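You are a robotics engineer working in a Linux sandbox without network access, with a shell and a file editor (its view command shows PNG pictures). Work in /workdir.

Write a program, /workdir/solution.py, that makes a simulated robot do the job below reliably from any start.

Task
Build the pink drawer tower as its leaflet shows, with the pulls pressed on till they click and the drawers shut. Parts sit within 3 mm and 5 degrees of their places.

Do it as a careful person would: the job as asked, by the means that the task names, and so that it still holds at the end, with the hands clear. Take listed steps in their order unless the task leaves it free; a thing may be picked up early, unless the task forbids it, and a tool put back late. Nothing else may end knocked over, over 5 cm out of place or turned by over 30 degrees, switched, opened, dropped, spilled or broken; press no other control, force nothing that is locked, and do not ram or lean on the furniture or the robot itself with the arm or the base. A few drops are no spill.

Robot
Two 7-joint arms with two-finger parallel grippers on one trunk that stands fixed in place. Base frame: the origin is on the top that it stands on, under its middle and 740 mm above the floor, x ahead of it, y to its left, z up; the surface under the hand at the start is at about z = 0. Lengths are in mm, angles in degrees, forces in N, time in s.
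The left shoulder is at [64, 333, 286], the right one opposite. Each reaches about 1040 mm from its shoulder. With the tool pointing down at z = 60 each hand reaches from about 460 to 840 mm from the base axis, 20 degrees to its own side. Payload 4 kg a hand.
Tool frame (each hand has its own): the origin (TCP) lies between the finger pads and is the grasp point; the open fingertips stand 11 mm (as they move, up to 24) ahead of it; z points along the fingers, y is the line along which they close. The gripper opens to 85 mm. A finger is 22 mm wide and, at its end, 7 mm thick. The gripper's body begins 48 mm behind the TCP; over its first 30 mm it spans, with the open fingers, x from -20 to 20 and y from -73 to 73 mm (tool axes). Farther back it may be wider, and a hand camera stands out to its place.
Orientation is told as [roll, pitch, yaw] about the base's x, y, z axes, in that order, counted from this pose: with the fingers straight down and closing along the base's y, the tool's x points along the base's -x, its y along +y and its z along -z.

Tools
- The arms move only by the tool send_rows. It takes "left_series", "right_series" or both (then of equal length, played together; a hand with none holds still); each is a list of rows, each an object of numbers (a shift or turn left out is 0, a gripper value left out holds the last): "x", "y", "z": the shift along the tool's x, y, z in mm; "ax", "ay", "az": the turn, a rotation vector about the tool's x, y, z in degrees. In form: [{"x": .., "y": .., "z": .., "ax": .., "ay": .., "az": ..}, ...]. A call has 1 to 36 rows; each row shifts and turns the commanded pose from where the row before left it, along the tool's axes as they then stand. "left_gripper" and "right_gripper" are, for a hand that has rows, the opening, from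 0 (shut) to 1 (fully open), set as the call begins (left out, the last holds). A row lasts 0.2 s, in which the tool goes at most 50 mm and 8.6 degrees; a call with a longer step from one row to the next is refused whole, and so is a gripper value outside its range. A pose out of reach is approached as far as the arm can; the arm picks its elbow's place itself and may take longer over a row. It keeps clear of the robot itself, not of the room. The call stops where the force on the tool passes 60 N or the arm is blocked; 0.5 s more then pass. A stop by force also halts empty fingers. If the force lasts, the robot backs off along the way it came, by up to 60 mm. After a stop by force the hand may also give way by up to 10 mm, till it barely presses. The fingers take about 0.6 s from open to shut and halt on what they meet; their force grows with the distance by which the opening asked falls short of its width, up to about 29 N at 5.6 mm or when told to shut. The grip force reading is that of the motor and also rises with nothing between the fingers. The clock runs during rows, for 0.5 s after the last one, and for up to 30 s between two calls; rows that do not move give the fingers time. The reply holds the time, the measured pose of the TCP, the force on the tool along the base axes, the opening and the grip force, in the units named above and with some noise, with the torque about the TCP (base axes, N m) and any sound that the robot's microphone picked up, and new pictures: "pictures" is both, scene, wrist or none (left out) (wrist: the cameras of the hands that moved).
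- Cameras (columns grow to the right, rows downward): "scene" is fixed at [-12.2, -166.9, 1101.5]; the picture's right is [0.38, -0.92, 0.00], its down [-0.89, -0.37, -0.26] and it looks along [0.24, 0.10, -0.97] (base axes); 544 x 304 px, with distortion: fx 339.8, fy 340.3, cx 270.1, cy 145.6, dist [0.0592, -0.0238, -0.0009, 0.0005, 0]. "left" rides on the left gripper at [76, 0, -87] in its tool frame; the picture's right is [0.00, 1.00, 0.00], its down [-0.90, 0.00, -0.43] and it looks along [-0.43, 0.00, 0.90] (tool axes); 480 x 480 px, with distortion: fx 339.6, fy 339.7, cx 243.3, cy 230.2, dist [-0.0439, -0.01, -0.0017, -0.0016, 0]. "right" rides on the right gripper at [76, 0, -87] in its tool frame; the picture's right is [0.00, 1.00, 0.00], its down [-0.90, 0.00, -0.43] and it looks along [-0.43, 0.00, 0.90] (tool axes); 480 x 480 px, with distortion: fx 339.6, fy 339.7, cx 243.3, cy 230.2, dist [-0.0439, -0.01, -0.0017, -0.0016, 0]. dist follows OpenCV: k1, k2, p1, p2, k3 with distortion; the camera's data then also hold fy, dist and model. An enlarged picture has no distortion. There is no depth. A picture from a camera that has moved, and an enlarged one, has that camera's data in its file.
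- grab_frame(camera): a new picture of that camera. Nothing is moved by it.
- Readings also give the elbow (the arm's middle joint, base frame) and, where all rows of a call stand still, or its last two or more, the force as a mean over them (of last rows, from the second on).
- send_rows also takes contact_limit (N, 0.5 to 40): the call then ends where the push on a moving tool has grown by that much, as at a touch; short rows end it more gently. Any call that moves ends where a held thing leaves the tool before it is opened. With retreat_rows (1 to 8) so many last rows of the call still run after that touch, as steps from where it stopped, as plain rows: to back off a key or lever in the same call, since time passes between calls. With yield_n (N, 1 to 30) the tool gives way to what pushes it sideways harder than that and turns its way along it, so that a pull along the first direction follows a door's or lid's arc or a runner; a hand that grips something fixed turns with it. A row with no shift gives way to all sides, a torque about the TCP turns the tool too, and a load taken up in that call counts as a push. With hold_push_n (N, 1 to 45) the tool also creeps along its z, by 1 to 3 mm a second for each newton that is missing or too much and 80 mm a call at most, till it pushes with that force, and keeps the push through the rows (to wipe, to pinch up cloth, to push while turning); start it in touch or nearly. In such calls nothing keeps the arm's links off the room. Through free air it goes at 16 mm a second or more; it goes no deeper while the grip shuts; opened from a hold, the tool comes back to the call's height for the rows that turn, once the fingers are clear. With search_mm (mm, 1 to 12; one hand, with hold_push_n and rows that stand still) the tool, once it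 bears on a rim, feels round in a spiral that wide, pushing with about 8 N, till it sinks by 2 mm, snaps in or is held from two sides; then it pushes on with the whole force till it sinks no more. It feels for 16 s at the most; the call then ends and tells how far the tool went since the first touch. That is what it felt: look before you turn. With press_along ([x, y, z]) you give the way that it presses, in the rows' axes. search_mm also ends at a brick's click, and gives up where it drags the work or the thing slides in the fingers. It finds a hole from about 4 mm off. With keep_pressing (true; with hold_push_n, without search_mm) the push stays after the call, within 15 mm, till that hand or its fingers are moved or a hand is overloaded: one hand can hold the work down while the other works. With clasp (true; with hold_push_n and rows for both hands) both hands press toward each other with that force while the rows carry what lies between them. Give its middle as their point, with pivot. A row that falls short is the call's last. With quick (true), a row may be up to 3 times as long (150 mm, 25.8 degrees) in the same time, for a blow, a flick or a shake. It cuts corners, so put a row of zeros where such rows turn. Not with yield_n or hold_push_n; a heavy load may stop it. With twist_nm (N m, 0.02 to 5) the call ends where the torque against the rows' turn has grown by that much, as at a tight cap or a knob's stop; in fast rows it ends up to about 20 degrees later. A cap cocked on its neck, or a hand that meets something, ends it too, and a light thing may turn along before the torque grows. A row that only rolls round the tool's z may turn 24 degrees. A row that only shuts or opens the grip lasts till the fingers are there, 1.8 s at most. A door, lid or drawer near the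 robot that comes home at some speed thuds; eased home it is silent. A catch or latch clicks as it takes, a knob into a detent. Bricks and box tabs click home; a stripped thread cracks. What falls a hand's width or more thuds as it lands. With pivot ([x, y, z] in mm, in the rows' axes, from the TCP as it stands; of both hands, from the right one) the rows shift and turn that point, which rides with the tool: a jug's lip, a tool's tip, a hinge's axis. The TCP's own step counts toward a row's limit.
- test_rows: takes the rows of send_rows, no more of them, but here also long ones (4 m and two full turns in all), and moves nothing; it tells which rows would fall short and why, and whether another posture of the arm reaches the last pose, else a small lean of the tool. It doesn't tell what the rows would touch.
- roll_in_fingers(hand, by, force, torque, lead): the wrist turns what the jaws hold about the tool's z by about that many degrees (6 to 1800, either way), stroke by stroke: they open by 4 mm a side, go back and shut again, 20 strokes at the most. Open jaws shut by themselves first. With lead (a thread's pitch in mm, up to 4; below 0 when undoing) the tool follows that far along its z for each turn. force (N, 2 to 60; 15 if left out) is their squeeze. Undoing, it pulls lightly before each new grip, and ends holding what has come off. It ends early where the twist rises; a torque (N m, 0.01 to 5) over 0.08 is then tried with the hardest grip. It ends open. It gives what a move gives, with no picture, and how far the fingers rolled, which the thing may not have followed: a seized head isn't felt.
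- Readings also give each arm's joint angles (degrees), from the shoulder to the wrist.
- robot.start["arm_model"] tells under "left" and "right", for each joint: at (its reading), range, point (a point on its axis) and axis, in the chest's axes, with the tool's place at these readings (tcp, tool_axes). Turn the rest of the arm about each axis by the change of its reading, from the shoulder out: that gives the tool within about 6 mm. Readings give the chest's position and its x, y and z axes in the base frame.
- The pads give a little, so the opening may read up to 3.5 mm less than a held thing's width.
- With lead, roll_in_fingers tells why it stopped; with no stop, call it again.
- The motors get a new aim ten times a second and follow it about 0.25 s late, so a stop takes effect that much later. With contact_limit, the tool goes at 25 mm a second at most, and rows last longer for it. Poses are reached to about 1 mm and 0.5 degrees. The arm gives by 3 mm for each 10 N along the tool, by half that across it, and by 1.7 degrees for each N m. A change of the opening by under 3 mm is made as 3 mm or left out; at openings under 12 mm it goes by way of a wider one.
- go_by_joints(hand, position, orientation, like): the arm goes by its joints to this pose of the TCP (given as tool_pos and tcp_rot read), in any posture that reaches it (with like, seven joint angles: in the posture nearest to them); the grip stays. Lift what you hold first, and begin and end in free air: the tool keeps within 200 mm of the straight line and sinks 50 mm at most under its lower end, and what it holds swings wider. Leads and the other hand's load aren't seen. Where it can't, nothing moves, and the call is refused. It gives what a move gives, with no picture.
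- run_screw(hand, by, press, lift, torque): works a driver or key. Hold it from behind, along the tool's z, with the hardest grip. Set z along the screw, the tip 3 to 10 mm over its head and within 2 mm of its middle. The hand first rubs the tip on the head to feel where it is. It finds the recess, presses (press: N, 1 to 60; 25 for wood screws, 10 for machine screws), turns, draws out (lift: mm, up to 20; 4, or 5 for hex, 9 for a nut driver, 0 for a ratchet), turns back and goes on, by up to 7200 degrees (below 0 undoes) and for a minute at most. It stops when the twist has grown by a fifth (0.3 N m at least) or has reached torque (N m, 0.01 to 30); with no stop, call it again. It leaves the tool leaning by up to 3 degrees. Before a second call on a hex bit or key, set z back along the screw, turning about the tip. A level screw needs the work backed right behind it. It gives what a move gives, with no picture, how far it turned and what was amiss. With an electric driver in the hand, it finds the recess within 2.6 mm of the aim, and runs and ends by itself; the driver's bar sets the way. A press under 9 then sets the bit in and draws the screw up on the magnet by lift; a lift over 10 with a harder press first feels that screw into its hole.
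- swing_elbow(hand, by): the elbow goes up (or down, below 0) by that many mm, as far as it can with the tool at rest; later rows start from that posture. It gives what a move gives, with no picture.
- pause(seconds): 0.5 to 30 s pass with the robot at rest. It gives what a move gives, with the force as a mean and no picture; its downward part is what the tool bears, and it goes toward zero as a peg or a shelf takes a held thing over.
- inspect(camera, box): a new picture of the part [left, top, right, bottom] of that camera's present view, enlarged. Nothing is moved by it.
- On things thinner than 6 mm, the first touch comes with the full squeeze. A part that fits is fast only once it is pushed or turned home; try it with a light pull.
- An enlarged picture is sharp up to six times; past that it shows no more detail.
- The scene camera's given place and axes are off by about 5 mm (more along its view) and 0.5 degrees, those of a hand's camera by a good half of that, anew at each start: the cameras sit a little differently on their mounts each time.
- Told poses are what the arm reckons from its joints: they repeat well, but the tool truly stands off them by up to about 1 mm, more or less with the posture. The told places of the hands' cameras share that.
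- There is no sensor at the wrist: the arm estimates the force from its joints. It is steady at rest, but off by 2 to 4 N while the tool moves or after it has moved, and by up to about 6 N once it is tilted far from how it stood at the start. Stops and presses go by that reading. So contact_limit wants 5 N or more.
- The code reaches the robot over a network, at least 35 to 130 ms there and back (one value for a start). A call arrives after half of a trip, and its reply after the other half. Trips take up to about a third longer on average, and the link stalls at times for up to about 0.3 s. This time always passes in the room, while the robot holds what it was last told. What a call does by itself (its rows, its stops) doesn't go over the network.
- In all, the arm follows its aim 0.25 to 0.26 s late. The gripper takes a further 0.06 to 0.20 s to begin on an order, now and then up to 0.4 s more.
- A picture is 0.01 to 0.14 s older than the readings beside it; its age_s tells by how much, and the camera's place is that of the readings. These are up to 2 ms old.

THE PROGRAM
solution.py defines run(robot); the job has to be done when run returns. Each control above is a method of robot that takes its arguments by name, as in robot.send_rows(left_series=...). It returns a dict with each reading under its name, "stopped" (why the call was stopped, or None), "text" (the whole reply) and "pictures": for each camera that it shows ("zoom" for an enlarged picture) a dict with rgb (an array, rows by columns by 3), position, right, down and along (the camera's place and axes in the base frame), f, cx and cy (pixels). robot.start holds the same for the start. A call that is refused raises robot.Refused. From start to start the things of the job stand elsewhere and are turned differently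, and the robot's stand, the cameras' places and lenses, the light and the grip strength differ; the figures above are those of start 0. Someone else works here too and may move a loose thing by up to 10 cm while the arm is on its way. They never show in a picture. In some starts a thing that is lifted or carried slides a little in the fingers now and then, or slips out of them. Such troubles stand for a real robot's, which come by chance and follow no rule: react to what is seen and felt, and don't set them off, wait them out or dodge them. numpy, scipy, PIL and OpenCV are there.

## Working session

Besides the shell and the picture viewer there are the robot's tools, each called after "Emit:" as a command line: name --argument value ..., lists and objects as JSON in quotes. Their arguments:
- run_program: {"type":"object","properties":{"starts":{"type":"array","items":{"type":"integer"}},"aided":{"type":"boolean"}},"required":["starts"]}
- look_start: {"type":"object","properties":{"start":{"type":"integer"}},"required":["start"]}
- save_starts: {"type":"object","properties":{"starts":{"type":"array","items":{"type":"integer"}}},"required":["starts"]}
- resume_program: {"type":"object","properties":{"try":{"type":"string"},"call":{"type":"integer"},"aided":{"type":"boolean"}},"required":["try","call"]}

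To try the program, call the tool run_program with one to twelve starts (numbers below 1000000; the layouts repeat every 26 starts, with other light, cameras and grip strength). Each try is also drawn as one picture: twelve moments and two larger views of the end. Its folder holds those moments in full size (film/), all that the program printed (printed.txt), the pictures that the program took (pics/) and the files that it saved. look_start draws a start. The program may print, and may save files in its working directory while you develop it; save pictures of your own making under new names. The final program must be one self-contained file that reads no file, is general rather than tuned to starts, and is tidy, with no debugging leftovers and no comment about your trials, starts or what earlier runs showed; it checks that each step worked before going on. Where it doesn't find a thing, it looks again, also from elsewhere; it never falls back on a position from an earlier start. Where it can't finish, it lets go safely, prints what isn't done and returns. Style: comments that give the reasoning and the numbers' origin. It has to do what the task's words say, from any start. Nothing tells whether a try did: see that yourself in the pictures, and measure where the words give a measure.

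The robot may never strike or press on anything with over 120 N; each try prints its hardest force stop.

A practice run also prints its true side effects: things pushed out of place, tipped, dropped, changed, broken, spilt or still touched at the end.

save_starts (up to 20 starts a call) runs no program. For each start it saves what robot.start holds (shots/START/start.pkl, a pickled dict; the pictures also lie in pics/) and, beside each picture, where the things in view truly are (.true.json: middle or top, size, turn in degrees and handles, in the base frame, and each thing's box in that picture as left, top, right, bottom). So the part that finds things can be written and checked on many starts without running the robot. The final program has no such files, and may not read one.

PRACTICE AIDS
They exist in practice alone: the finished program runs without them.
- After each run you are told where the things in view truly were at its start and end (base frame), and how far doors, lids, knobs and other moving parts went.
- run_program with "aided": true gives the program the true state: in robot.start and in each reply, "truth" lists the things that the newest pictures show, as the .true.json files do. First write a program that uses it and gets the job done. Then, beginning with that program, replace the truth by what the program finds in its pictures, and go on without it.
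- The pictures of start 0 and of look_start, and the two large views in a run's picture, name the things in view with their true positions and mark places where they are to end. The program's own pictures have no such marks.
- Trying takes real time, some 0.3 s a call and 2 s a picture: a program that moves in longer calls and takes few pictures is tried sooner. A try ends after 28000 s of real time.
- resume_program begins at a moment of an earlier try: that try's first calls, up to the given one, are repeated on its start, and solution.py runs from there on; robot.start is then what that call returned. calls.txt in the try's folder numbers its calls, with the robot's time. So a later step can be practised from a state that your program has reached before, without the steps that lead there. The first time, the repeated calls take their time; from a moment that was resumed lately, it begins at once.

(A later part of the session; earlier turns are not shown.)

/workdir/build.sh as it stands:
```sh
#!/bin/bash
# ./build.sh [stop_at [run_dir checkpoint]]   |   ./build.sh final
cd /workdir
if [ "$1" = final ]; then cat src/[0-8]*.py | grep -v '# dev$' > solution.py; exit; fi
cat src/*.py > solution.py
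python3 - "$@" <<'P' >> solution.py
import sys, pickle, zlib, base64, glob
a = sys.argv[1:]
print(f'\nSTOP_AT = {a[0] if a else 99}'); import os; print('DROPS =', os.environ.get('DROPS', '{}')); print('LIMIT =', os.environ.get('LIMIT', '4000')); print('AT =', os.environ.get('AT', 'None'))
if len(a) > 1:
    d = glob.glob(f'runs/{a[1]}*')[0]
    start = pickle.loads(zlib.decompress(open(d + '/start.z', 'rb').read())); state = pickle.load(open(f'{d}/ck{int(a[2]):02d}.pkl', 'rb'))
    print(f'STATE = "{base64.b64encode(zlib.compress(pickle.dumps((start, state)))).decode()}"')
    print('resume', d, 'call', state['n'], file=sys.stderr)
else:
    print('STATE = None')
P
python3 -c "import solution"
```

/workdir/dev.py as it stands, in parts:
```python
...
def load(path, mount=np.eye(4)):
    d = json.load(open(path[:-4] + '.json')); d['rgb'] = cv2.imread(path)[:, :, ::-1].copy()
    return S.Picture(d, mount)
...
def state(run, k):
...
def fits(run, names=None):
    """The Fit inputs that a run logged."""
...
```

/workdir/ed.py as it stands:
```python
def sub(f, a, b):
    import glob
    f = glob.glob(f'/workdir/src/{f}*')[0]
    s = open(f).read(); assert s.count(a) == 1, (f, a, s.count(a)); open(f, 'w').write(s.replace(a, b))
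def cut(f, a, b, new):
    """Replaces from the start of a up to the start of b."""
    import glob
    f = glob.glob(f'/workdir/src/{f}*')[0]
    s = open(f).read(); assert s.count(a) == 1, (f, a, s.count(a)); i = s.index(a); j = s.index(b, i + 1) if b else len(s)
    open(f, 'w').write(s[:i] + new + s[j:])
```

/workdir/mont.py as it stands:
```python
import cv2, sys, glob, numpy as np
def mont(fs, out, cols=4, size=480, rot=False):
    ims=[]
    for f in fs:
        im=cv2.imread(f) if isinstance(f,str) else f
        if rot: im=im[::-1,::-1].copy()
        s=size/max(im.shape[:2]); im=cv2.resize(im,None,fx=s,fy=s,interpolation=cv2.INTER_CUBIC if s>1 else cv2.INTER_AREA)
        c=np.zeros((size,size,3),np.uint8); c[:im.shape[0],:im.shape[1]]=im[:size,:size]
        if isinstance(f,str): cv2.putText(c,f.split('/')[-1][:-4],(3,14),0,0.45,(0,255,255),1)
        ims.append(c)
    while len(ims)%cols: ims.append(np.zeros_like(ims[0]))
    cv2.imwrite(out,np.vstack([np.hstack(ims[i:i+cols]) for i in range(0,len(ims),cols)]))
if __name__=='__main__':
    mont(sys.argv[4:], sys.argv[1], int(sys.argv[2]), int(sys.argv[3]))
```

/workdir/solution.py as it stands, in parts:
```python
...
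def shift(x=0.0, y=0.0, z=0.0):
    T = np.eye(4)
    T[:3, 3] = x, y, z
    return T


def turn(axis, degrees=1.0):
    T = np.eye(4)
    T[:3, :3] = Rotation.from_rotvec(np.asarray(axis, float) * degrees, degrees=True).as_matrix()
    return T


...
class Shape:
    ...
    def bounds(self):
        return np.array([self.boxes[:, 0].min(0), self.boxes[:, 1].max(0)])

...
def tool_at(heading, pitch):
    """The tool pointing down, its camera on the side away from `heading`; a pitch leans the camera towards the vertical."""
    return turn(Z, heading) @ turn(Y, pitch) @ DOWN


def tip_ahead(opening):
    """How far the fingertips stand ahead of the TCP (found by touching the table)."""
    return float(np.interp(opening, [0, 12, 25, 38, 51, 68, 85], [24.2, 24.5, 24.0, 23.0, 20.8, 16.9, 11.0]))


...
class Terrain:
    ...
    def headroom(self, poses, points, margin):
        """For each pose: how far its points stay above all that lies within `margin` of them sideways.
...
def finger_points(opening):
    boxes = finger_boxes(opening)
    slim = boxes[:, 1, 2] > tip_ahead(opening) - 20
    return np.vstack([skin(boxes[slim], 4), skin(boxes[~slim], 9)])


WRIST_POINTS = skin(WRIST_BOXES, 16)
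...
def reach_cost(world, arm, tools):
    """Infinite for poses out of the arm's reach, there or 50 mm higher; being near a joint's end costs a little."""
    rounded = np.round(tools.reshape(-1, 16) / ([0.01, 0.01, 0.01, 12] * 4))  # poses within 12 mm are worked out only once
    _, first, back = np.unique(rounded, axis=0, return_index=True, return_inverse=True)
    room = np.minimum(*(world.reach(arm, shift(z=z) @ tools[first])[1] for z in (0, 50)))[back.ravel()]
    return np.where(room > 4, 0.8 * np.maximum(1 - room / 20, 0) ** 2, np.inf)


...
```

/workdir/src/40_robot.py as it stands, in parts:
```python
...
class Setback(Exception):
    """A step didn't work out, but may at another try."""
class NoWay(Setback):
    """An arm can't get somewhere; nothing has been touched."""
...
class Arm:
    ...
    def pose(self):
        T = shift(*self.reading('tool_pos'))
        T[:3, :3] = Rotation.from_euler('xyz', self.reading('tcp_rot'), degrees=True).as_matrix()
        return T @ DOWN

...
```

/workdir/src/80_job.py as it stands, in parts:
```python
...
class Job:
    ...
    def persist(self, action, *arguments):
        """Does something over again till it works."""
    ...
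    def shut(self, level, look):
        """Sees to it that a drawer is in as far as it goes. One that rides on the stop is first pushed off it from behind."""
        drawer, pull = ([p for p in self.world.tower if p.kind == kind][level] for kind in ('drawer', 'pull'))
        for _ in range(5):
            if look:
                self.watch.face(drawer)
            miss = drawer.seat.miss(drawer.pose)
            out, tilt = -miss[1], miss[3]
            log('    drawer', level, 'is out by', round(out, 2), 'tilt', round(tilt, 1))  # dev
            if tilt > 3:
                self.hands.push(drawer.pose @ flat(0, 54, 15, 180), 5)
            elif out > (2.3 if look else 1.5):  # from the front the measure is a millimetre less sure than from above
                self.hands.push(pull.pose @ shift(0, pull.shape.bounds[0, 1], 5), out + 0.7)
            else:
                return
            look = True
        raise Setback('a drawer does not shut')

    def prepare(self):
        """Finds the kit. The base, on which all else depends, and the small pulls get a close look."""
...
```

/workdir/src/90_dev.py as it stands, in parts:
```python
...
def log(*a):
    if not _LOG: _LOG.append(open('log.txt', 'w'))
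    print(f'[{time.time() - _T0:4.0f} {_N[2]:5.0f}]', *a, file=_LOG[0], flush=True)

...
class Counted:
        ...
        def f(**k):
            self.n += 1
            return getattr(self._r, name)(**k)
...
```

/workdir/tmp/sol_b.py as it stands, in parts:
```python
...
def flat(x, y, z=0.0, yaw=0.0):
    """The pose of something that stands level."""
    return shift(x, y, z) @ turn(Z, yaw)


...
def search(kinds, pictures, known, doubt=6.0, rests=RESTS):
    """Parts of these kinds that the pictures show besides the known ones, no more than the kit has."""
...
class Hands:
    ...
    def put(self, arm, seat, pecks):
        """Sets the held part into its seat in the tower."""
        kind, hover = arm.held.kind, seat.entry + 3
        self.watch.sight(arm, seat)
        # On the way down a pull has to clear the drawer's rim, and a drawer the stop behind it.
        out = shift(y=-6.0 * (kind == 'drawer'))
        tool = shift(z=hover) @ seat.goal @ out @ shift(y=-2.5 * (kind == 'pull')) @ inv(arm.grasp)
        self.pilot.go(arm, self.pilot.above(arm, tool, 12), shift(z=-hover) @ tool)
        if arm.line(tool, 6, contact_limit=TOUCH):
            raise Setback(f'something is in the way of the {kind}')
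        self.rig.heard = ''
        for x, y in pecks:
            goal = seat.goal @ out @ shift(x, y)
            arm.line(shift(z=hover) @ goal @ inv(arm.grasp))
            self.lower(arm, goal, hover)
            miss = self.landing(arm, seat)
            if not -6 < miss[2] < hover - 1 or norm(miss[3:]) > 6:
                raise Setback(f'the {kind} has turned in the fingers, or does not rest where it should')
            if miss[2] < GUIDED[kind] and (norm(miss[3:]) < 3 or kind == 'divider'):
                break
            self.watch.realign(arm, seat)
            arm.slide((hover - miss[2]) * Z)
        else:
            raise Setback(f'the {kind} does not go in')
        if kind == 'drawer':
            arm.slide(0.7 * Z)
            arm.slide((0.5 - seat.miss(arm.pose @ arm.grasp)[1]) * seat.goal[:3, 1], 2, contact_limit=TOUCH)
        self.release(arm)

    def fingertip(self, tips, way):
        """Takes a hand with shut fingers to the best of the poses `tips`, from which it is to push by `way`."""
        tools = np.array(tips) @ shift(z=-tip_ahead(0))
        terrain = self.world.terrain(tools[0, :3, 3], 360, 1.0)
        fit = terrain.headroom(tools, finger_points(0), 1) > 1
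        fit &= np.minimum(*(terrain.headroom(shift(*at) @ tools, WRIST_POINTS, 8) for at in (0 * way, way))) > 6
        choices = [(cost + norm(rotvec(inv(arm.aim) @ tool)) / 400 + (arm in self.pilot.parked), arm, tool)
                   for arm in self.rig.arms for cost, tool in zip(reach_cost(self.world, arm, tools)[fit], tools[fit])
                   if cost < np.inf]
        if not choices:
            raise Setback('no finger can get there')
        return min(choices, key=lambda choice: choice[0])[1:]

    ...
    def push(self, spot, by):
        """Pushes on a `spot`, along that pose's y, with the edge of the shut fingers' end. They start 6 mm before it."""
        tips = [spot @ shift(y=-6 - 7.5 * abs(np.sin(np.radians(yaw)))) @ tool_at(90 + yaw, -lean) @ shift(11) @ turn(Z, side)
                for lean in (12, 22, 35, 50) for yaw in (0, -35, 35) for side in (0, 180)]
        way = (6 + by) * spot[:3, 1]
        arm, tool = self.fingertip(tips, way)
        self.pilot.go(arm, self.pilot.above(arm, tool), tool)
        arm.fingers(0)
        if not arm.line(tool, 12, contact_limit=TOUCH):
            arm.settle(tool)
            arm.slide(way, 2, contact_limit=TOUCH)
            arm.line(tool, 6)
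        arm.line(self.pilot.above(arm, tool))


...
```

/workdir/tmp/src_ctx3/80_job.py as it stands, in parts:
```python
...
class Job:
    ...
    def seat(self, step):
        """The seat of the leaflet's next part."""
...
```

```bash
cd /workdir && d=runs/037_start190; python3 mont.py tmp/m.png 3 480 $d/f076* $d/f078* $d/f085* $d/f090* $d/f097* $d/f100*
```

```text
(no output)
```

View /workdir/tmp/m.png

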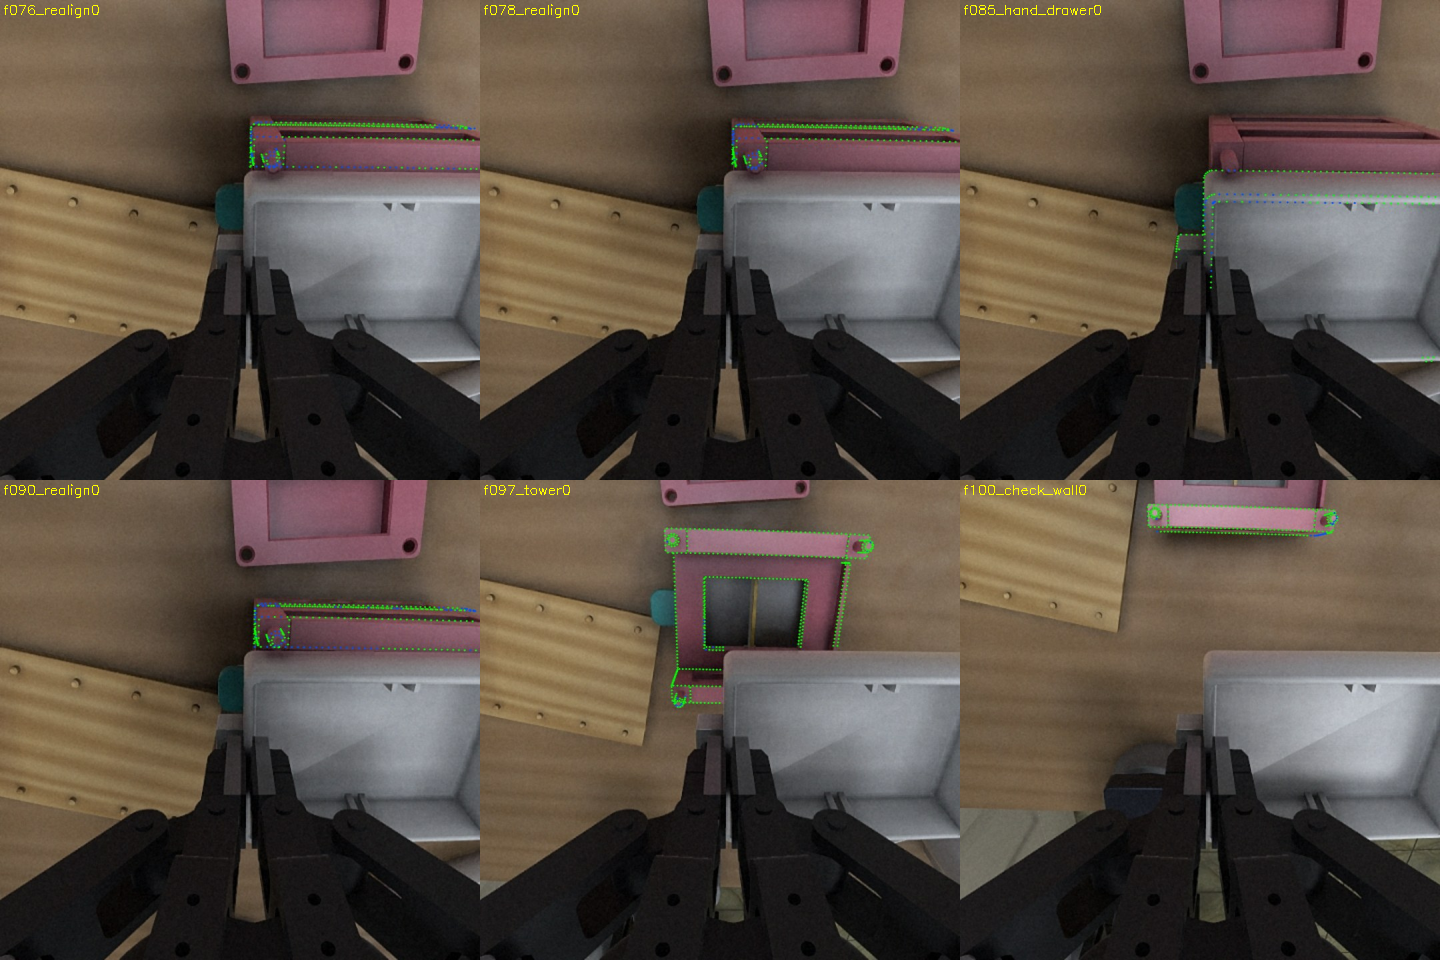

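```bash
cd /workdir && cat > t51.py <<'E'
import re, sys
from dev import *
rows = []
for d in sorted(glob.glob('runs/0[23]*')):
    run = d[5:]
    if int(run[:3]) < 26 or not os.path.exists(d + '/fits.pkl'): continue
    import pickle
    fh = open(d + '/fits.pkl', 'rb'); by = {}
    while True:
        try: n, name, members, prior, pics, spread, others, axes, spans, pose = pickle.load(fh)
        except EOFError: break
        if name.startswith('hand_'):
            R = axes[:3, :3].T @ pose[:3, :3]
            k = np.argmax(abs(R[1])); v = R[:, k] * np.sign(R[1, k])
            by[n] = (name[5:], k, -np.degrees(v[0]), np.degrees(v[2]), pics[0][4], axes[2, 2])
    last = None; first = False
    for line in open(d + '/log.txt'):
        if 'PLAN' in line: first = 'STOP' not in line
        m = re.search(r'fit f(\d+) hand_', line)
        if m: last = by.get(int(m[1]))
        m = re.search(r'lowered \[(.*)\]', line)
        if m and last and first:
            v = [float(x) for x in m[1].split()]
            rows.append((run, *last, v[2], v[5])); first = False
for kind, lim in (('drawer', 6), ('wall', 3), ('divider', 12), ('shelf', 4), ('top', 4)):
    R = [r for r in rows if r[1] == kind]
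    for k in (0, 1):
        A = np.array([[r[3], r[4], r[7] > lim] for r in R if r[2] == k])
        if len(A) > 3:
            print(kind, 'axis', k, len(A), 'miss', A[:, 2].mean().round(2), 'yaw mean/sd', A[:, 0].mean().round(2), A[:, 0].std().round(2), 'tilt', A[:, 1].mean().round(2), A[:, 1].std().round(2),
                  '| missed |yaw|', np.abs(A[A[:, 2] > 0, 0]).mean().round(2), 'ok', np.abs(A[A[:, 2] == 0, 0]).mean().round(2))
R = sorted([r for r in rows if r[1] == 'drawer'], key=lambda r: r[3])
print(' '.join(f'{r[3]:.1f}{"X" if r[7] > 6 else ""}' for r in R if r[2] == 1))
print(' '.join(f'{r[3]:.1f}{"X" if r[7] > 6 else ""}' for r in R if r[2] == 0))
E
python3 t51.py 2>&1 | grep -v Warn
```

```text
  '| missed |yaw|', np.abs(A[A[:, 2] > 0, 0]).mean().round(2), 'ok', np.abs(A[A[:, 2] == 0, 0]).mean().round(2))
  ret = ret.dtype.type(ret / rcount)
drawer axis 1 134 miss 0.16 yaw mean/sd 0.02 0.26 tilt -0.0 0.43 | missed |yaw| 0.25 ok 0.2
wall axis 0 269 miss 0.03 yaw mean/sd -0.01 0.19 tilt 0.05 0.3 | missed |yaw| 0.16 ok 0.15
divider axis 1 132 miss 0.04 yaw mean/sd -0.01 0.24 tilt -0.02 0.27 | missed |yaw| 0.13 ok 0.18
shelf axis 0 79 miss 0.01 yaw mean/sd 0.02 0.17 tilt -0.02 0.33 | missed |yaw| 0.27 ok 0.13
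shelf axis 1 9 miss 0.0 yaw mean/sd 0.03 0.19 tilt 0.29 0.69 | missed |yaw| nan ok 0.17
top axis 1 38 miss 0.03 yaw mean/sd 0.01 0.47 tilt 0.23 0.44 | missed |yaw| 0.15 ok 0.32
-0.6X -0.5 -0.5 -0.4 -0.4X -0.4 -0.4 -0.4 -0.4 -0.3 -0.3X -0.3 -0.3X -0.3 -0.3 -0.3 -0.3X -0.3 -0.3 -0.3 -0.3 -0.2 -0.2X -0.2 -0.2 -0.2 -0.2 -0.2 -0.2X -0.2 -0.2 -0.2 -0.2 -0.2 -0.2 -0.2 -0.2 -0.2 -0.2 -0.2 -0.1 -0.1X -0.1 -0.1 -0.1 -0.1 -0.1 -0.1 -0.1 -0.1 -0.1 -0.1 -0.1 -0.1 -0.1X -0.1 -0.1 -0.1 -0.1 -0.1 -0.1 -0.0 -0.0 -0.0 -0.0 -0.0 -0.0 0.0 0.0 0.0 0.0 0.0 0.0 0.0 0.0 0.0 0.1 0.1 0.1 0.1 0.1 0.1X 0.1X 0.1X 0.1 0.1X 0.1 0.1 0.1 0.1 0.1X 0.1 0.1 0.1 0.2 0.2 0.2 0.2 0.2X 0.2 0.2 0.2X 0.2X 0.2 0.2 0.2 0.2 0.2 0.3 0.3 0.3 0.3 0.3X 0.3 0.3 0.3 0.3X 0.3 0.3 0.3 0.3 0.3 0.4X 0.4X 0.4 0.4 0.4 0.4 0.5 0.5 0.6 0.6X 0.7 0.8
```

```bash
cd /workdir && cat > t52.py <<'E'
import sys, time, mont, itertools
from dev import *
from solution import *
S.log = S.log_fit = lambda *a: None
import glob
def test(run, yaws, leans, show=False):
    job = state(run, 20); w = job.world
    out = []
    for level in range(3):
        pull = [p for p in w.tower if p.kind == 'pull'][level]
        spot = pull.pose @ shift(0, pull.shape.bounds[0, 1], 5)
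        keys = list(itertools.product(leans, yaws, (0, 180)))
        tips = [spot @ shift(y=-6 - 7.5 * abs(np.sin(np.radians(yaw)))) @ tool_at(90 + yaw, -lean) @ shift(11) @ turn(Z, side) for lean, yaw, side in keys]
        way = 9 * spot[:3, 1]
        tools = np.array(tips) @ shift(z=-tip_ahead(0))
        terrain = w.terrain(tools[0, :3, 3], 360, 1.0)
        f1 = terrain.headroom(tools, finger_points(0), 1)
        f2 = np.minimum(*(terrain.headroom(shift(*at) @ tools, WRIST_POINTS, 8) for at in (0 * way, way)))
        rc = np.array([reach_cost(w, a, tools) for a in w.rig.arms])
        if show and level == 0:
            for k, a, b, c in zip(keys, f1, f2, rc.T): print(k, round(a), round(b), c)
        out.append(int(((f1 > 1) & (f2 > 6) & np.isfinite(rc).any(0)).sum()))
    return out
if len(sys.argv) > 1: print(test('037_start186', (0, -35, 35), (12, 22, 35, 50), True))
else:
    for f in sorted(glob.glob('runs/03*/ck20.pkl') + glob.glob('runs/029*/ck20.pkl')):
        run = f.split('/')[1]
        print(run, test(run, (0, -35, 35), (12, 22, 35, 50)), test(run, (-60, 60), (22, 35, 50)))
E
python3 t52.py a; python3 t52.py
```

```text
(12, 0, 0) 25 -210 [0.03 0.02]
(12, 0, 180) 25 -8 [0.03 0.02]
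(12, -35, 0) -28 -12 [0.49 0.  ]
(12, -35, 180) -28 -12 [0.49 0.  ]
(12, 35, 0) 9 -168 [0.   0.28]
(12, 35, 180) 9 -21 [0.   0.28]
(22, 0, 0) 22 -359 [0.05 0.  ]
(22, 0, 180) 22 -359 [0.05 0.  ]
(22, -35, 0) -36 -9 [inf  0.]
(22, -35, 180) -36 -9 [inf  0.]
(22, 35, 0) -29 -191 [0.   0.49]
(22, 35, 180) -29 -160 [0.   0.49]
(35, 0, 0) -32 -562 [0.08 0.  ]
(35, 0, 180) -32 -497 [0.21 0.05]
(35, -35, 0) -62 -29 [inf  0.]
(35, -35, 180) -62 -29 [ inf 0.07]
(35, 35, 0) -56 -218 [ 0. inf]
(35, 35, 180) -56 -190 [ 0. inf]
(50, 0, 0) -62 -632 [0.04 0.  ]
(50, 0, 180) -62 -582 [ inf 0.34]
(50, -35, 0) -77 -48 [inf  0.]
(50, -35, 180) -77 -48 [ inf 0.17]
(50, 35, 0) -77 -240 [ 0. inf]
(50, 35, 180) -77 -197 [0.06  inf]
[0, 6, 10]
029_start158 [10, 21, 22] [2, 3, 8]
029_start162 [9, 19, 21] [5, 6, 10]
029_start173 [10, 20, 20] [4, 4, 8]
029_start176 [1, 6, 6] [6, 6, 10]
029_start178 [8, 18, 18] [1, 2, 6]
029_start181 [0, 0, 0] [0, 0, 3]
030_start159 [14, 22, 24] [7, 8, 12]
030_start165 [9, 19, 22] [1, 2, 6]
030_start166 [5, 12, 16] [4, 4, 10]
030_start171 [12, 20, 22] [8, 8, 12]
030_start180 [6, 19, 20] [6, 6, 10]
031_start157 [13, 22, 22] [5, 6, 10]
032_start156 [8, 19, 20] [5, 6, 10]
032_start160 [0, 5, 10] [0, 0, 10]
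032_start161 [12, 19, 22] [4, 4, 8]
032_start163 [5, 11, 11] [7, 7, 12]
032_start164 [13, 24, 24] [4, 6, 12]
032_start167 [6, 16, 12] [0, 1, 10]
033_start168 [6, 14, 16] [6, 6, 10]
033_start169 [7, 18, 20] [5, 6, 10]
033_start170 [14, 23, 24] [6, 6, 10]
033_start175 [7, 16, 16] [4, 4, 8]
036_start177 [11, 21, 22] [2, 2, 8]
036_start179 [11, 21, 22] [8, 8, 12]
036_start182 [8, 19, 20] [5, 6, 10]
036_start184 [10, 21, 22] [2, 3, 8]
036_start185 [14, 24, 24] [3, 4, 8]
037_start183 [13, 20, 22] [5, 6, 10]
037_start186 [0, 6, 10] [0, 0, 10]
037_start187 [13, 21, 22] [4, 4, 8]
037_start188 [9, 19, 21] [5, 6, 10]
037_start189 [5, 11, 11] [7, 7, 12]
037_start190 [14, 24, 22] [3, 4, 10]
```

```bash
cd /workdir && cat > t52b.py <<'E'
import sys
sys.argv = ['x', 'a']
exec(open('t52.py').read().split('if len(sys.argv)')[0])
for run in ('037_start186', '029_start181', '032_start160', '029_start176'):
    for lean in (0, 4, 8, 12, 16, 22):
        print(run, lean, [test(run, (yaw,), (lean,)) for yaw in (0, -15, 15, -60, 60, -90, 90)])
E
python3 t52b.py
```

```text
037_start186 0 [[0, 0, 2], [0, 0, 2], [0, 0, 2], [0, 0, 2], [0, 0, 2], [0, 0, 0], [0, 0, 0]]
037_start186 4 [[0, 1, 2], [0, 1, 2], [0, 1, 2], [0, 0, 2], [0, 0, 2], [0, 0, 0], [0, 0, 0]]
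037_start186 8 [[0, 0, 1], [0, 1, 2], [0, 0, 1], [0, 0, 2], [0, 0, 2], [0, 0, 0], [0, 0, 0]]
037_start186 12 [[0, 1, 1], [0, 1, 1], [0, 1, 1], [0, 0, 2], [0, 0, 2], [0, 0, 0], [0, 0, 0]]
037_start186 16 [[0, 0, 1], [0, 0, 0], [0, 0, 1], [0, 0, 2], [0, 0, 2], [0, 0, 0], [0, 0, 0]]
037_start186 22 [[0, 0, 0], [0, 0, 0], [0, 0, 0], [0, 0, 2], [0, 0, 2], [0, 0, 0], [0, 0, 0]]
029_start181 0 [[0, 0, 1], [0, 0, 1], [0, 0, 2], [0, 0, 2], [0, 0, 2], [0, 0, 0], [0, 0, 0]]
029_start181 4 [[0, 1, 1], [0, 1, 1], [0, 1, 2], [0, 0, 2], [0, 0, 2], [0, 0, 0], [0, 0, 0]]
029_start181 8 [[0, 0, 0], [0, 0, 0], [0, 0, 1], [0, 0, 2], [0, 0, 2], [0, 0, 0], [0, 0, 0]]
029_start181 12 [[0, 0, 0], [0, 0, 0], [0, 0, 0], [0, 0, 2], [0, 0, 2], [0, 0, 0], [0, 0, 0]]
029_start181 16 [[0, 0, 0], [0, 0, 0], [0, 0, 0], [0, 0, 2], [0, 0, 2], [0, 0, 0], [0, 0, 0]]
029_start181 22 [[0, 0, 0], [0, 0, 0], [0, 0, 0], [0, 0, 2], [0, 0, 1], [0, 0, 0], [0, 0, 0]]
032_start160 0 [[0, 0, 2], [0, 0, 2], [0, 0, 2], [0, 0, 2], [0, 0, 2], [0, 0, 0], [0, 0, 0]]
032_start160 4 [[0, 1, 2], [0, 1, 2], [0, 1, 2], [0, 0, 2], [0, 0, 2], [0, 0, 0], [0, 0, 0]]
032_start160 8 [[0, 0, 1], [0, 1, 2], [0, 0, 1], [0, 0, 2], [0, 0, 2], [0, 0, 0], [0, 0, 0]]
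032_start160 12 [[0, 1, 1], [0, 1, 1], [0, 1, 1], [0, 0, 2], [0, 0, 2], [0, 0, 0], [0, 0, 0]]
032_start160 16 [[0, 0, 1], [0, 0, 0], [0, 0, 1], [0, 0, 2], [0, 0, 2], [0, 0, 0], [0, 0, 0]]
032_start160 22 [[0, 0, 0], [0, 0, 0], [0, 0, 0], [0, 0, 2], [0, 0, 2], [0, 0, 0], [0, 0, 0]]
029_start176 0 [[0, 0, 2], [0, 0, 2], [0, 0, 2], [0, 0, 2], [0, 0, 2], [0, 0, 0], [0, 0, 0]]
029_start176 4 [[0, 1, 2], [0, 1, 2], [0, 1, 2], [0, 0, 2], [0, 0, 2], [0, 0, 0], [0, 0, 0]]
029_start176 8 [[0, 1, 2], [0, 1, 2], [0, 1, 2], [0, 0, 2], [0, 0, 2], [0, 0, 0], [0, 0, 0]]
029_start176 12 [[1, 2, 2], [0, 2, 2], [0, 2, 2], [0, 0, 2], [0, 0, 2], [0, 0, 0], [0, 0, 0]]
029_start176 16 [[1, 2, 2], [0, 0, 0], [1, 2, 2], [0, 0, 2], [0, 0, 2], [0, 0, 0], [0, 0, 0]]
029_start176 22 [[0, 0, 0], [0, 0, 0], [0, 0, 0], [0, 0, 2], [0, 0, 2], [0, 0, 0], [0, 0, 0]]
```

```bash
cd /workdir && cat > e2.py <<'E'
from ed import *
sub('70', "raise Setback('no finger can get there')", "raise NoWay('no finger can get there')")
sub('70', "for lean in (12, 22, 35, 50) for yaw in (0, -35, 35)", "for lean in (5, 12, 22, 35, 50) for yaw in (0, -35, 35)")
sub('70', """            goal = seat.goal @ out @ shift(x, y)
""", """            # A drawer has play along its length, but a degree of turn takes up all that it has between the walls.
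            goal = seat.goal @ out @ (flat(0.7 * x, 0, 0, 0.6 * y) if kind == 'drawer' else shift(x, y))
""")
sub('80', """                self.hands.push(pull.pose @ shift(0, pull.shape.bounds[0, 1], 5), out + 0.7)
""", """                try:
                    self.hands.push(pull.pose @ shift(0, pull.shape.bounds[0, 1], 5), out + 0.7)
                except NoWay:  # the tower's front may face the robot's mast; the task allows 3 mm
                    if out < 3:
                        return
                    raise
""")
sub('80', "        for level in range(3):\n            self.persist(self.shut, level, True)", "        for level in (2, 1, 0):\n            self.persist(self.shut, level, True)")
E
PYTHONPATH=/workdir python3 e2.py && ./build.sh && grep -h "is out by" runs/03[2-7]*/log.txt | awk '{print $(NF-2)}' | sort -n | awk '{a[NR]=$1} END {print a[1], a[int(NR*.05)], a[int(NR*.5)], a[int(NR*.95)], a[NR], NR}'
```

```text
-1.12 -0.49 0.41 2.39 2.46 225
```

Emit:
run_program --starts '[191,192,193,194,195,196]'

```text
start 191: the program ran to its end; ended at 1366 s after 713 calls; force stops 0; side effects: none; picture: runs/038_start191/film.png
truly, at the start (base frame, mm): tower base middle [252.0, -47.0, 9.0], turned -145.0 degrees; side wall middle [226.0, 83.0, 33.0], turned -104.0 degrees; side wall middle [236.0, 122.0, 33.0], turned -104.0 degrees; tower drawer middle [207.0, -189.0, 15.0], turned 88.0 degrees; drawer divider middle [411.0, -309.0, 17.0], turned -102.0 degrees; tower shelf middle [433.0, 99.0, 9.0], turned -96.0 degrees; side wall middle [246.0, 161.0, 33.0], turned -104.0 degrees; side wall middle [256.0, 199.0, 33.0], turned -104.0 degrees; tower drawer middle [271.0, -309.0, 15.0], turned -112.0 degrees; drawer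 divider middle [454.0, -318.0, 17.0], turned -102.0 degrees; tower shelf middle [488.0, 288.0, 9.0], turned -26.0 degrees; side wall middle [265.0, 238.0, 33.0], turned -104.0 degrees; side wall middle [275.0, 277.0, 33.0], turned -104.0 degrees; tower drawer middle [467.0, -186.0, 15.0], turned -88.0 degrees; drawer divider middle [497.0, -327.0, 17.0], turned -102.0 degrees; tower top middle [422.0, -44.0, 8.0], turned 71.0 degrees
truly, at the end (base frame, mm): tower base middle [253.0, -49.0, 9.0], turned -145.0 degrees; side wall middle [290.0, -24.0, 34.0], turned 35.0 degrees; side wall middle [216.0, -75.0, 34.0], turned 35.0 degrees; tower drawer middle [249.0, -44.0, 24.0], turned -145.0 degrees; tower shelf middle [253.0, -50.0, 52.0], turned -145.0 degrees; side wall middle [290.0, -24.0, 76.0], turned 35.0 degrees; side wall middle [216.0, -75.0, 76.0], turned 35.0 degrees; tower drawer middle [250.0, -44.0, 108.0], turned -145.0 degrees; tower shelf middle [253.0, -50.0, 94.0], turned -145.0 degrees; side wall middle [290.0, -24.0, 118.0], turned 35.0 degrees; side wall middle [216.0, -75.0, 118.0], turned 35.0 degrees; tower drawer middle [249.0, -44.0, 66.0], turned -145.0 degrees; tower top middle [253.0, -49.0, 135.0], turned -145.0 degrees; brush cup middle [267.0, -68.0, 156.0], turned -128.0 degrees; drawer pull middle [216.0, 5.0, 109.0], turned -146.0 degrees; drawer pull middle [216.0, 5.0, 67.0], turned -145.0 degrees

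start 192: the program ran to its end; ended at 1459 s after 702 calls; force stops 0; side effects: none; picture: runs/038_start192/film.png
truly, at the start (base frame, mm): tower base middle [284.0, -25.0, 9.0], turned -83.0 degrees; side wall middle [288.0, 83.0, 33.0], turned -87.0 degrees; side wall middle [286.0, 123.0, 33.0], turned -87.0 degrees; tower drawer middle [209.0, -162.0, 15.0], turned -108.0 degrees; drawer divider middle [409.0, -327.0, 17.0], turned -90.0 degrees; tower shelf middle [453.0, 87.0, 9.0], turned -106.0 degrees; side wall middle [284.0, 163.0, 33.0], turned -87.0 degrees; side wall middle [282.0, 203.0, 33.0], turned -87.0 degrees; tower drawer middle [196.0, -284.0, 15.0], turned -91.0 degrees; drawer divider middle [453.0, -328.0, 17.0], turned -90.0 degrees; tower shelf middle [466.0, 252.0, 9.0], turned -159.0 degrees; tower drawer middle [430.0, -193.0, 15.0], turned -72.0 degrees; drawer divider middle [497.0, -328.0, 17.0], turned -90.0 degrees; tower top middle [456.0, -60.0, 8.0], turned -92.0 degrees; brush cup middle [311.0, -306.0, 24.0], turned -63.0 degrees; drawer pull middle [643.0, -343.0, 6.0], turned -77.0 degrees
truly, at the end (base frame, mm): tower base middle [286.0, -26.0, 9.0], turned -83.0 degrees; side wall middle [280.0, 19.0, 34.0], turned 97.0 degrees; side wall middle [291.0, -71.0, 34.0], turned 97.0 degrees; tower drawer middle [278.0, -26.0, 24.0], turned -83.0 degrees; tower shelf middle [286.0, -26.0, 52.0], turned -83.0 degrees; side wall middle [280.0, 19.0, 76.0], turned 97.0 degrees; side wall middle [291.0, -71.0, 76.0], turned 97.0 degrees; tower drawer middle [279.0, -27.0, 66.0], turned -83.0 degrees; tower shelf middle [286.0, -26.0, 94.0], turned -83.0 degrees; side wall middle [280.0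, 19.0, 118.0], turned 97.0 degrees; side wall middle [291.0, -70.0, 118.0], turned 97.0 degrees; tower drawer middle [278.0, -27.0, 108.0], turned -83.0 degrees; tower top middle [285.0, -26.0, 135.0], turned -83.0 degrees; brush cup middle [307.0, -23.0, 156.0], turned -170.0 degrees; drawer pull middle [219.0, -33.0, 25.0], turned -83.0 degrees; drawer pull middle [219.0, -34.0, 109.0], turned -83.0 degrees

start 193: the program ran to its end; ended at 1609 s after 791 calls; force stops 0; side effects: none; picture: runs/038_start193/film.png
truly, at the start (base frame, mm): tower base middle [253.0, -31.0, 9.0], turned -78.0 degrees; side wall middle [290.0, 60.0, 33.0], turned -90.0 degrees; side wall middle [290.0, 100.0, 33.0], turned -90.0 degrees; tower drawer middle [160.0, -195.0, 15.0], turned 80.0 degrees; drawer divider middle [412.0, -297.0, 17.0], turned -95.0 degrees; tower shelf middle [285.0, 357.0, 9.0], turned -179.0 degrees; side wall middle [290.0, 140.0, 33.0], turned -90.0 degrees; side wall middle [290.0, 180.0, 33.0], turned -90.0 degrees; tower drawer middle [282.0, -311.0, 15.0], turned -81.0 degrees; drawer divider middle [456.0, -301.0, 17.0], turned -95.0 degrees; tower shelf middle [535.0, 253.0, 9.0], turned 77.0 degrees; side wall middle [290.0, 220.0, 33.0], turned -90.0 degrees; side wall middle [290.0, 260.0, 33.0], turned -90.0 degrees; tower drawer middle [410.0, -186.0, 15.0], turned -99.0 degrees; drawer divider middle [500.0, -304.0, 17.0], turned -95.0 degrees; tower top middle [455.0, -9.0, 8.0], turned -31.0 degrees
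truly, at the end (base frame, mm): tower base middle [254.0, -30.0, 9.0], turned -79.0 degrees; side wall middle [245.0, 14.0, 34.0], turned 101.0 degrees; side wall middle [262.0, -74.0, 34.0], turned -79.0 degrees; tower drawer middle [248.0, -31.0, 24.0], turned -79.0 degrees; tower shelf middle [254.0, -30.0, 52.0], turned -79.0 degrees; side wall middle [246.0, 14.0, 76.0], turned 101.0 degrees; side wall middle [263.0, -74.0, 76.0], turned 101.0 degrees; tower drawer middle [247.0, -32.0, 108.0], turned -79.0 degrees; tower shelf middle [254.0, -30.0, 94.0], turned -79.0 degrees; side wall middle [246.0, 14.0, 118.0], turned 101.0 degrees; side wall middle [263.0, -74.0, 118.0], turned 101.0 degrees; tower drawer middle [248.0, -32.0, 66.0], turned -79.0 degrees; tower top middle [255.0, -30.0, 135.0], turned -79.0 degrees; brush cup middle [277.0, -26.0, 156.0], turned -16.0 degrees; drawer pull middle [189.0, -42.0, 25.0], turned -79.0 degrees; drawer pull middle [189.0, -43.0, 67.0], turned -79.0 degrees

start 194: the program ran to its end; ended at 1644 s after 809 calls; force stops 0; side effects: none; picture: runs/038_start194/film.png
truly, at the start (base frame, mm): tower base middle [250.0, -64.0, 9.0], turned 84.0 degrees; side wall middle [229.0, 89.0, 33.0], turned -89.0 degrees; side wall middle [228.0, 129.0, 33.0], turned -89.0 degrees; tower drawer middle [295.0, -181.0, 15.0], turned -97.0 degrees; drawer divider middle [392.0, -330.0, 17.0], turned -84.0 degrees; tower shelf middle [428.0, 145.0, 9.0], turned 117.0 degrees; side wall middle [227.0, 169.0, 33.0], turned -89.0 degrees; side wall middle [226.0, 209.0, 33.0], turned -89.0 degrees; tower drawer middle [210.0, -316.0, 15.0], turned -96.0 degrees; drawer divider middle [435.0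, -326.0, 17.0], turned -84.0 degrees; tower shelf middle [391.0, 349.0, 9.0], turned 86.0 degrees; side wall middle [225.0, 249.0, 33.0], turned -89.0 degrees; side wall middle [224.0, 289.0, 33.0], turned -89.0 degrees; tower drawer middle [450.0, -203.0, 15.0], turned 69.0 degrees; drawer divider middle [479.0, -321.0, 17.0], turned -84.0 degrees; tower top middle [413.0, -54.0, 8.0], turned -93.0 degrees
truly, at the end (base frame, mm): tower base middle [247.0, -63.0, 9.0], turned 83.0 degrees; side wall middle [242.0, -108.0, 34.0], turned 83.0 degrees; side wall middle [252.0, -19.0, 34.0], turned -97.0 degrees; tower drawer middle [254.0, -65.0, 24.0], turned 84.0 degrees; tower shelf middle [247.0, -63.0, 52.0], turned 83.0 degrees; side wall middle [241.0, -108.0, 76.0], turned 83.0 degrees; side wall middle [252.0, -19.0, 76.0], turned -97.0 degrees; tower drawer middle [253.0, -65.0, 108.0], turned 84.0 degrees; tower shelf middle [246.0, -63.0, 94.0], turned 84.0 degrees; side wall middle [242.0, -108.0, 118.0], turned 83.0 degrees; side wall middle [252.0, -19.0, 118.0], turned -97.0 degrees; tower drawer middle [253.0, -65.0, 66.0], turned 83.0 degrees; tower top middle [247.0, -64.0, 135.0], turned 83.0 degrees; brush cup middle [225.0, -61.0, 156.0], turned 79.0 degrees; drawer pull middle [312.0, -72.0, 67.0], turned 85.0 degrees; drawer pull middle [313.0, -72.0, 25.0], turned 83.0 degrees

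start 195: the program ran to its end; ended at 1830 s after 808 calls; force stops 0; side effects: none; picture: runs/038_start195/film.png
truly, at the start (base frame, mm): tower base middle [291.0, -50.0, 9.0], turned -95.0 degrees; side wall middle [199.0, 46.0, 33.0], turned -94.0 degrees; side wall middle [202.0, 86.0, 33.0], turned -94.0 degrees; tower drawer middle [123.0, -81.0, 15.0], turned -103.0 degrees; drawer divider middle [400.0, -317.0, 17.0], turned -87.0 degrees; tower shelf middle [383.0, 88.0, 9.0], turned -81.0 degrees; side wall middle [204.0, 126.0, 33.0], turned -94.0 degrees; side wall middle [207.0, 166.0, 33.0], turned -94.0 degrees; tower drawer middle [159.0, -217.0, 15.0], turned -93.0 degrees; drawer divider middle [444.0, -315.0, 17.0], turned -87.0 degrees; tower shelf middle [537.0, 255.0, 9.0], turned 8.0 degrees; side wall middle [209.0, 206.0, 33.0], turned -94.0 degrees; side wall middle [211.0, 246.0, 33.0], turned -94.0 degrees; tower drawer middle [468.0, -189.0, 15.0], turned -96.0 degrees; drawer divider middle [488.0, -313.0, 17.0], turned -87.0 degrees; tower top middle [461.0, -69.0, 8.0], turned -84.0 degrees
truly, at the end (base frame, mm): tower drawer middle [285.0, -49.0, 24.0], turned -95.0 degrees; tower shelf middle [292.0, -49.0, 52.0], turned -96.0 degrees; side wall middle [297.0, -4.0, 76.0], turned 84.0 degrees; side wall middle [288.0, -94.0, 76.0], turned 84.0 degrees; tower drawer middle [286.0, -48.0, 66.0], turned -96.0 degrees; drawer divider middle [291.0, -48.0, 68.0], turned 84.0 degrees; tower shelf middle [293.0, -49.0, 94.0], turned -96.0 degrees; side wall middle [297.0, -4.0, 118.0], turned 84.0 degrees; side wall middle [288.0, -94.0, 118.0], turned 84.0 degrees; tower drawer middle [286.0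, -48.0, 108.0], turned -96.0 degrees; tower top middle [292.0, -49.0, 135.0], turned -96.0 degrees; brush cup middle [315.0, -52.0, 156.0], turned -92.0 degrees; drawer pull middle [227.0, -41.0, 67.0], turned -96.0 degrees; drawer pull middle [227.0, -42.0, 109.0], turned -96.0 degrees; drawer pull middle [226.0, -44.0, 25.0], turned -96.0 degrees

start 196: the program ran to its end; ended at 1487 s after 738 calls; force stops 0; side effects: none; picture: runs/038_start196/film.png
truly, at the start (base frame, mm): tower base middle [333.0, -55.0, 9.0], turned -156.0 degrees; side wall middle [284.0, 90.0, 33.0], turned -94.0 degrees; side wall middle [287.0, 130.0, 33.0], turned -94.0 degrees; tower drawer middle [148.0, -152.0, 15.0], turned -33.0 degrees; drawer divider middle [411.0, -324.0, 17.0], turned -90.0 degrees; tower shelf middle [444.0, 114.0, 9.0], turned 158.0 degrees; side wall middle [289.0, 170.0, 33.0], turned -94.0 degrees; side wall middle [292.0, 210.0, 33.0], turned -94.0 degrees; tower drawer middle [232.0, -311.0, 15.0], turned 69.0 degrees; drawer divider middle [455.0, -324.0, 17.0], turned -90.0 degrees; tower shelf middle [458.0, 309.0, 9.0], turned 50.0 degrees; side wall middle [295.0, 250.0, 33.0], turned -94.0 degrees; side wall middle [297.0, 290.0, 33.0], turned -94.0 degrees; tower drawer middle [386.0, -206.0, 15.0], turned -89.0 degrees; drawer divider middle [499.0, -324.0, 17.0], turned -90.0 degrees; tower top middle [480.0, -52.0, 8.0], turned -90.0 degrees
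truly, at the end (base frame, mm): tower base middle [333.0, -56.0, 9.0], turned -156.0 degrees; side wall middle [374.0, -37.0, 34.0], turned 24.0 degrees; side wall middle [292.0, -74.0, 34.0], turned 24.0 degrees; tower shelf middle [333.0, -56.0, 52.0], turned -156.0 degrees; side wall middle [374.0, -37.0, 76.0], turned 24.0 degrees; side wall middle [292.0, -74.0, 76.0], turned 24.0 degrees; tower drawer middle [330.0, -49.0, 108.0], turned -156.0 degrees; tower shelf middle [333.0, -56.0, 94.0], turned -156.0 degrees; side wall middle [373.0, -37.0, 118.0], turned 24.0 degrees; side wall middle [291.0, -74.0, 118.0], turned 24.0 degrees; tower drawer middle [331.0, -49.0, 66.0], turned -156.0 degrees; tower top middle [332.0, -55.0, 135.0], turned -156.0 degrees; brush cup middle [341.0, -76.0, 156.0], turned 99.0 degrees; drawer pull middle [306.0, 5.0, 109.0], turned -156.0 degrees; drawer pull middle [305.0, 6.0, 25.0], turned -156.0 degrees; drawer pull middle [306.0, 6.0, 67.0], turned -155.0 degrees
```

```bash
cd /workdir && W=600 ./ov 038
```

```text
== 038_start191 [1245  1366] NOTE done
3: drawer L w2.8 c0.23 se.70 ha.48 to.67 TM[-1.1,-1.2,2.1,0.2] v32 ha.47 re.58 NOTE realign [ 0.5 0.4 -0. 0. -0. 0.2] 0.58 261 v0 ha.51 to.67 ch.71 ok
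6: drawer 0 is out by 1.3 tilt 0.0 shelf R w26.5 c0.24 se.56 ha.63 to.64 v14 ha.60 re.51 NOTE realign [ 0.4 0. 0. 0. -0. 0. ] 0.51 102 v-0 ha.60 ch.62 ok
== 038_start192 [1279  1459] NOTE done
16: pull R w26.0 c8.03 STOP se.52 ha.75 v-1 se.60 pull L w26.0 c5.68 se.39(f113) se.55 an.52 NOTE any 53 49 [-0.02 -1. 0.01 1.98] 0.0 ha.78 to.68 ho.58 "heard: snap" v1 ha.68 to.65 ho.64 ch.56 ok
== 038_start193 [1393  1608] NOTE done
2: wall R w12 c0.05 se.67 !stopped in row 4 (right hand): the held thing left the tool; the comma! <the wall slipped out of the fingers> NOTE stray 0.64 0.0 [289. 100. 13. -1. -2. -90.] se.57 an.64 NOTE any 217 275 [-0. -0. 1. 8.98] 0.0 wall R w12 c0.2 se.66 ha.56 to.63 v0 ha.58 to.72 ch.64 ok
4: pull R w26.0 c1.89 se.54 !stopped (right hand): the held thing left the tool; the commanded pose! <the pull slipped out of the fingers> NOTE stray 0.77 0.0 [341. 4. 5. 26. 10. 60.] se.73 an.72 NOTE any 98 98 [-0. 0.46 0.89 8.4 ] 0.0 pull R w26.0 c1.74 se.58 ha.63 to.65 TM[-2.1,-0.0,0.2,-0.1] ho.53 "heard: snap" v1 ha.66 to.67 ho.64 ch.79 ok
9: drawer R w2.8 c0.1 se.72 ha.54 to.65 v33 ha.54 re.60 NOTE realign [-0. -0.4 -0.1 0. 0. 0.1] 0.6 253 v-0 ha.61 to.68 ch.61 ok
11: drawer 1 is out by 0.52 tilt 0.0 divider R w3.0 c0.03 se.74 !stopped in row 1 (right hand): the held thing left the tool; the comma! <the divider slipped out of the fingers> NOTE stray 0.64 0.0 [ 457. -300. 7. 6. 3. 84.] se.60 an.57 NOTE any 78 73 [-0.01 0.08 1. 1.35] 0.0 divider R w3.0 c0.43 se.71 ha.70 SLID[-3,-1,-1,0,0,1] to.69 ho.61 v-4 ha.79 to.66 ho.64 ch.68 ok to.70 ch.70 ok to.73 ch.00(f096) CK[-3.0,-3.0,0.0,-0.0,-0.0,-0.0] to.67 ch.70 ok
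17: drawer 2 is out by 0.21 tilt 0.0 divider R w3.0 c0.03 se.74 <the divider lies otherwise than planned for> divider R w3.0 c0.43 se.60 ha.73 to.69 ho.64 v-0 ha.82 to.65 ho.66 ch.67 ok to.62 ch.63 ok to.65 ch.00(f145) CK[-3.0,-3.0,0.0,0.0,0.0,0.0] to.66 ch.65 ok
== 038_start194 [1488  1644] NOTE done
6: drawer 0 is out by 0.05 tilt -0.0 shelf R w26.5 c0.24 se.58 ha.63 to.64 v14 ha.58 re.57 NOTE realign [-0.1 -0.1 0. 0. 0. 0.1] 0.57 113 v-0 ha.58 ch.59 ok
10: pull R w26.0 c3.86 STOP se.53 ha.60 v-0 se.60 pull R w26.0 c1.85 se.33(f074) se.59 !stopped in row 1 (right hand): the held thing left the tool; the comma! <the pull slipped out of the fingers> NOTE stray 0.64 0.0 [ 464. 85. 4. -48. -9. -173.] se.43 an.59 NOTE any 33 65 [ 0.04 0.55 0.83 11.33] 0.0 pull L w26.0 c1.82 se.57 ha.63 SLID[-2,-1,-1,-3,0,3] to.62 TM[1.1,-1.3,1.8,-0.1] ho.66 v5 ha.56 "heard: snap" pressed [ 2. -0.1 -11.2] snap to.65 ho.61 ch.71 ok
16: pull L w26.0 c4.24 STOP se.66 ha.74 v-0 se.52 an.52 NOTE any 55 55 [0.02 0.52 0.86 9.82] 0.0 pull R w26.0 c1.75 se.59 ha.78 to.62 ho.60 "heard: snap" v1 ha.91 to.59 ho.64 ch.76 ok
19: cup L w42 c0.04 se.48 se.52 an.52 NOTE any 118 119 [ 0.02 -0. 1. -0.6 ] 0.0 !stopped in row 11 (left hand): the held thing left the tool; the comma! "heard: thud" <the cup slipped out of the fingers> NOTE stray 0.48 0.0 [ 152. -100. -4. 0. 0. -25.] se.55 an.56 NOTE any 69 71 [-0.01 0. 1. -0.88] 0.0 cup L w42 c0.53 se.59 ha.59 to.58 v-0 ha.50 to.67 ch.54 ok
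== 038_start195 [1609  1830] NOTE done
3: drawer L w2.8 c0.15 se.75 !stopped in row 4 (left hand): the held thing left the tool; the comman! <the drawer slipped out of the fingers> NOTE stray 0.65 0.0 [ 138. -85. -2. -1. 0. -104.] se.63 an.63 NOTE any 481 481 [0.01 0. 1. 0.38] 0.0 to.68 TM[-1.5,-0.0,0.1,-0.2] ch.69 CK[-2.1,0.3,-0.4,0.1,3.1,0.1] to.67 ch.72 ok drawer L w2.8 c0.44 se.71 ha.62 to.66 TM[1.0,1.6,0.3,-0.1] v32 ha.53 re.58 NOTE realign [-0.2 0.2 -0. 0. -0. 0.1] 0.58 314 v-1 ha.64 to.64 ch.73 ok
6: drawer 0 is out by 0.95 tilt -0.0 shelf R w26.5 c0.24 se.65 !stopped in row 4 (right hand): the held thing left the tool; the comma! <the shelf slipped out of the fingers> NOTE stray 0.7 0.0 [381. 89. 2. -1. 0. -81.] se.53 an.53 NOTE any 431 434 [ 0.01 -0.01 1. -0.46] 0.0 shelf R w26.5 c0.24 se.68 ha.62 to.63 v0 ha.58 ch.61 ok
9: drawer L w2.8 c0.15 se.71 <the drawer slipped out of the fingers> !stopped in row 1 (left hand): the held thing left the tool; the comman! <the left arm was stopped: stopped in row 1 (left han> NOTE stray 0.68 0.0 [ 168. -218. -2. -1. 1. -93.] se.59 an.59 NOTE any 434 434 [ 0.01 -0.01 1. -0.11] 0.0 drawer L w2.8 c0.2 se.72 ha.50 to.65 TM[-1.1,2.9,0.3,-0.3] v0 ha.56 to.68 ch.62 ok
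16: pull R w26.0 c3.92 STOP se.57 !stopped in row 9 (right hand): the held thing left the tool; the comma! "heard: thud" <the pull slipped out of the fingers> NOTE stray 0.78 0.0 [ 621. -491. 12. 102. 33. -117.] se.50 an.71 NOTE any 42 92 [ 0. 1. -0.04 14.32] 0.0 pull R w20.0 c9.45 STOP se.46 se.69 ha.40 SLID[0,0,0,0,1,3] v-1 se.57 an.58 NOTE any 68 69 [-0.01 1. 0.02 14.71] 0.0 pull L w26.0 c5.78 STOP se.50 ha.55 v-1 se.71 pull R w26.0 c1.75 se.53 ha.74 to.68 ho.60 "heard: snap" v2 ha.62 to.67 ho.68 ch.85 ok
== 038_start196 [1267  1487] NOTE done
11: drawer 1 is out by 0.39 tilt -0.0 divider R w3.0 c0.03 se.76 ha.62 to.71 ho.64 v24 ha.60 re.70 NOTE realign [-0.1 -0. 0.1 -0. -0. 0.3] 0.7 324 v-0 ha.58 to.67 ho.73 ch.78 ok to.71 ch.71 ok to.67 ch.63 ok
17: drawer 2 is out by -0.25 tilt 0.0 divider R w3.0 c0.03 se.75 ha.66 to.71 ho.57 v25 ha.58 re.69 NOTE realign [-0.2 0.5 0.3 -0. -0. 0.1] 0.69 328 v-0 ha.59 to.68 ho.71 ch.79 ok to.70 ch.72 ok to.62 ch.66 ok
```

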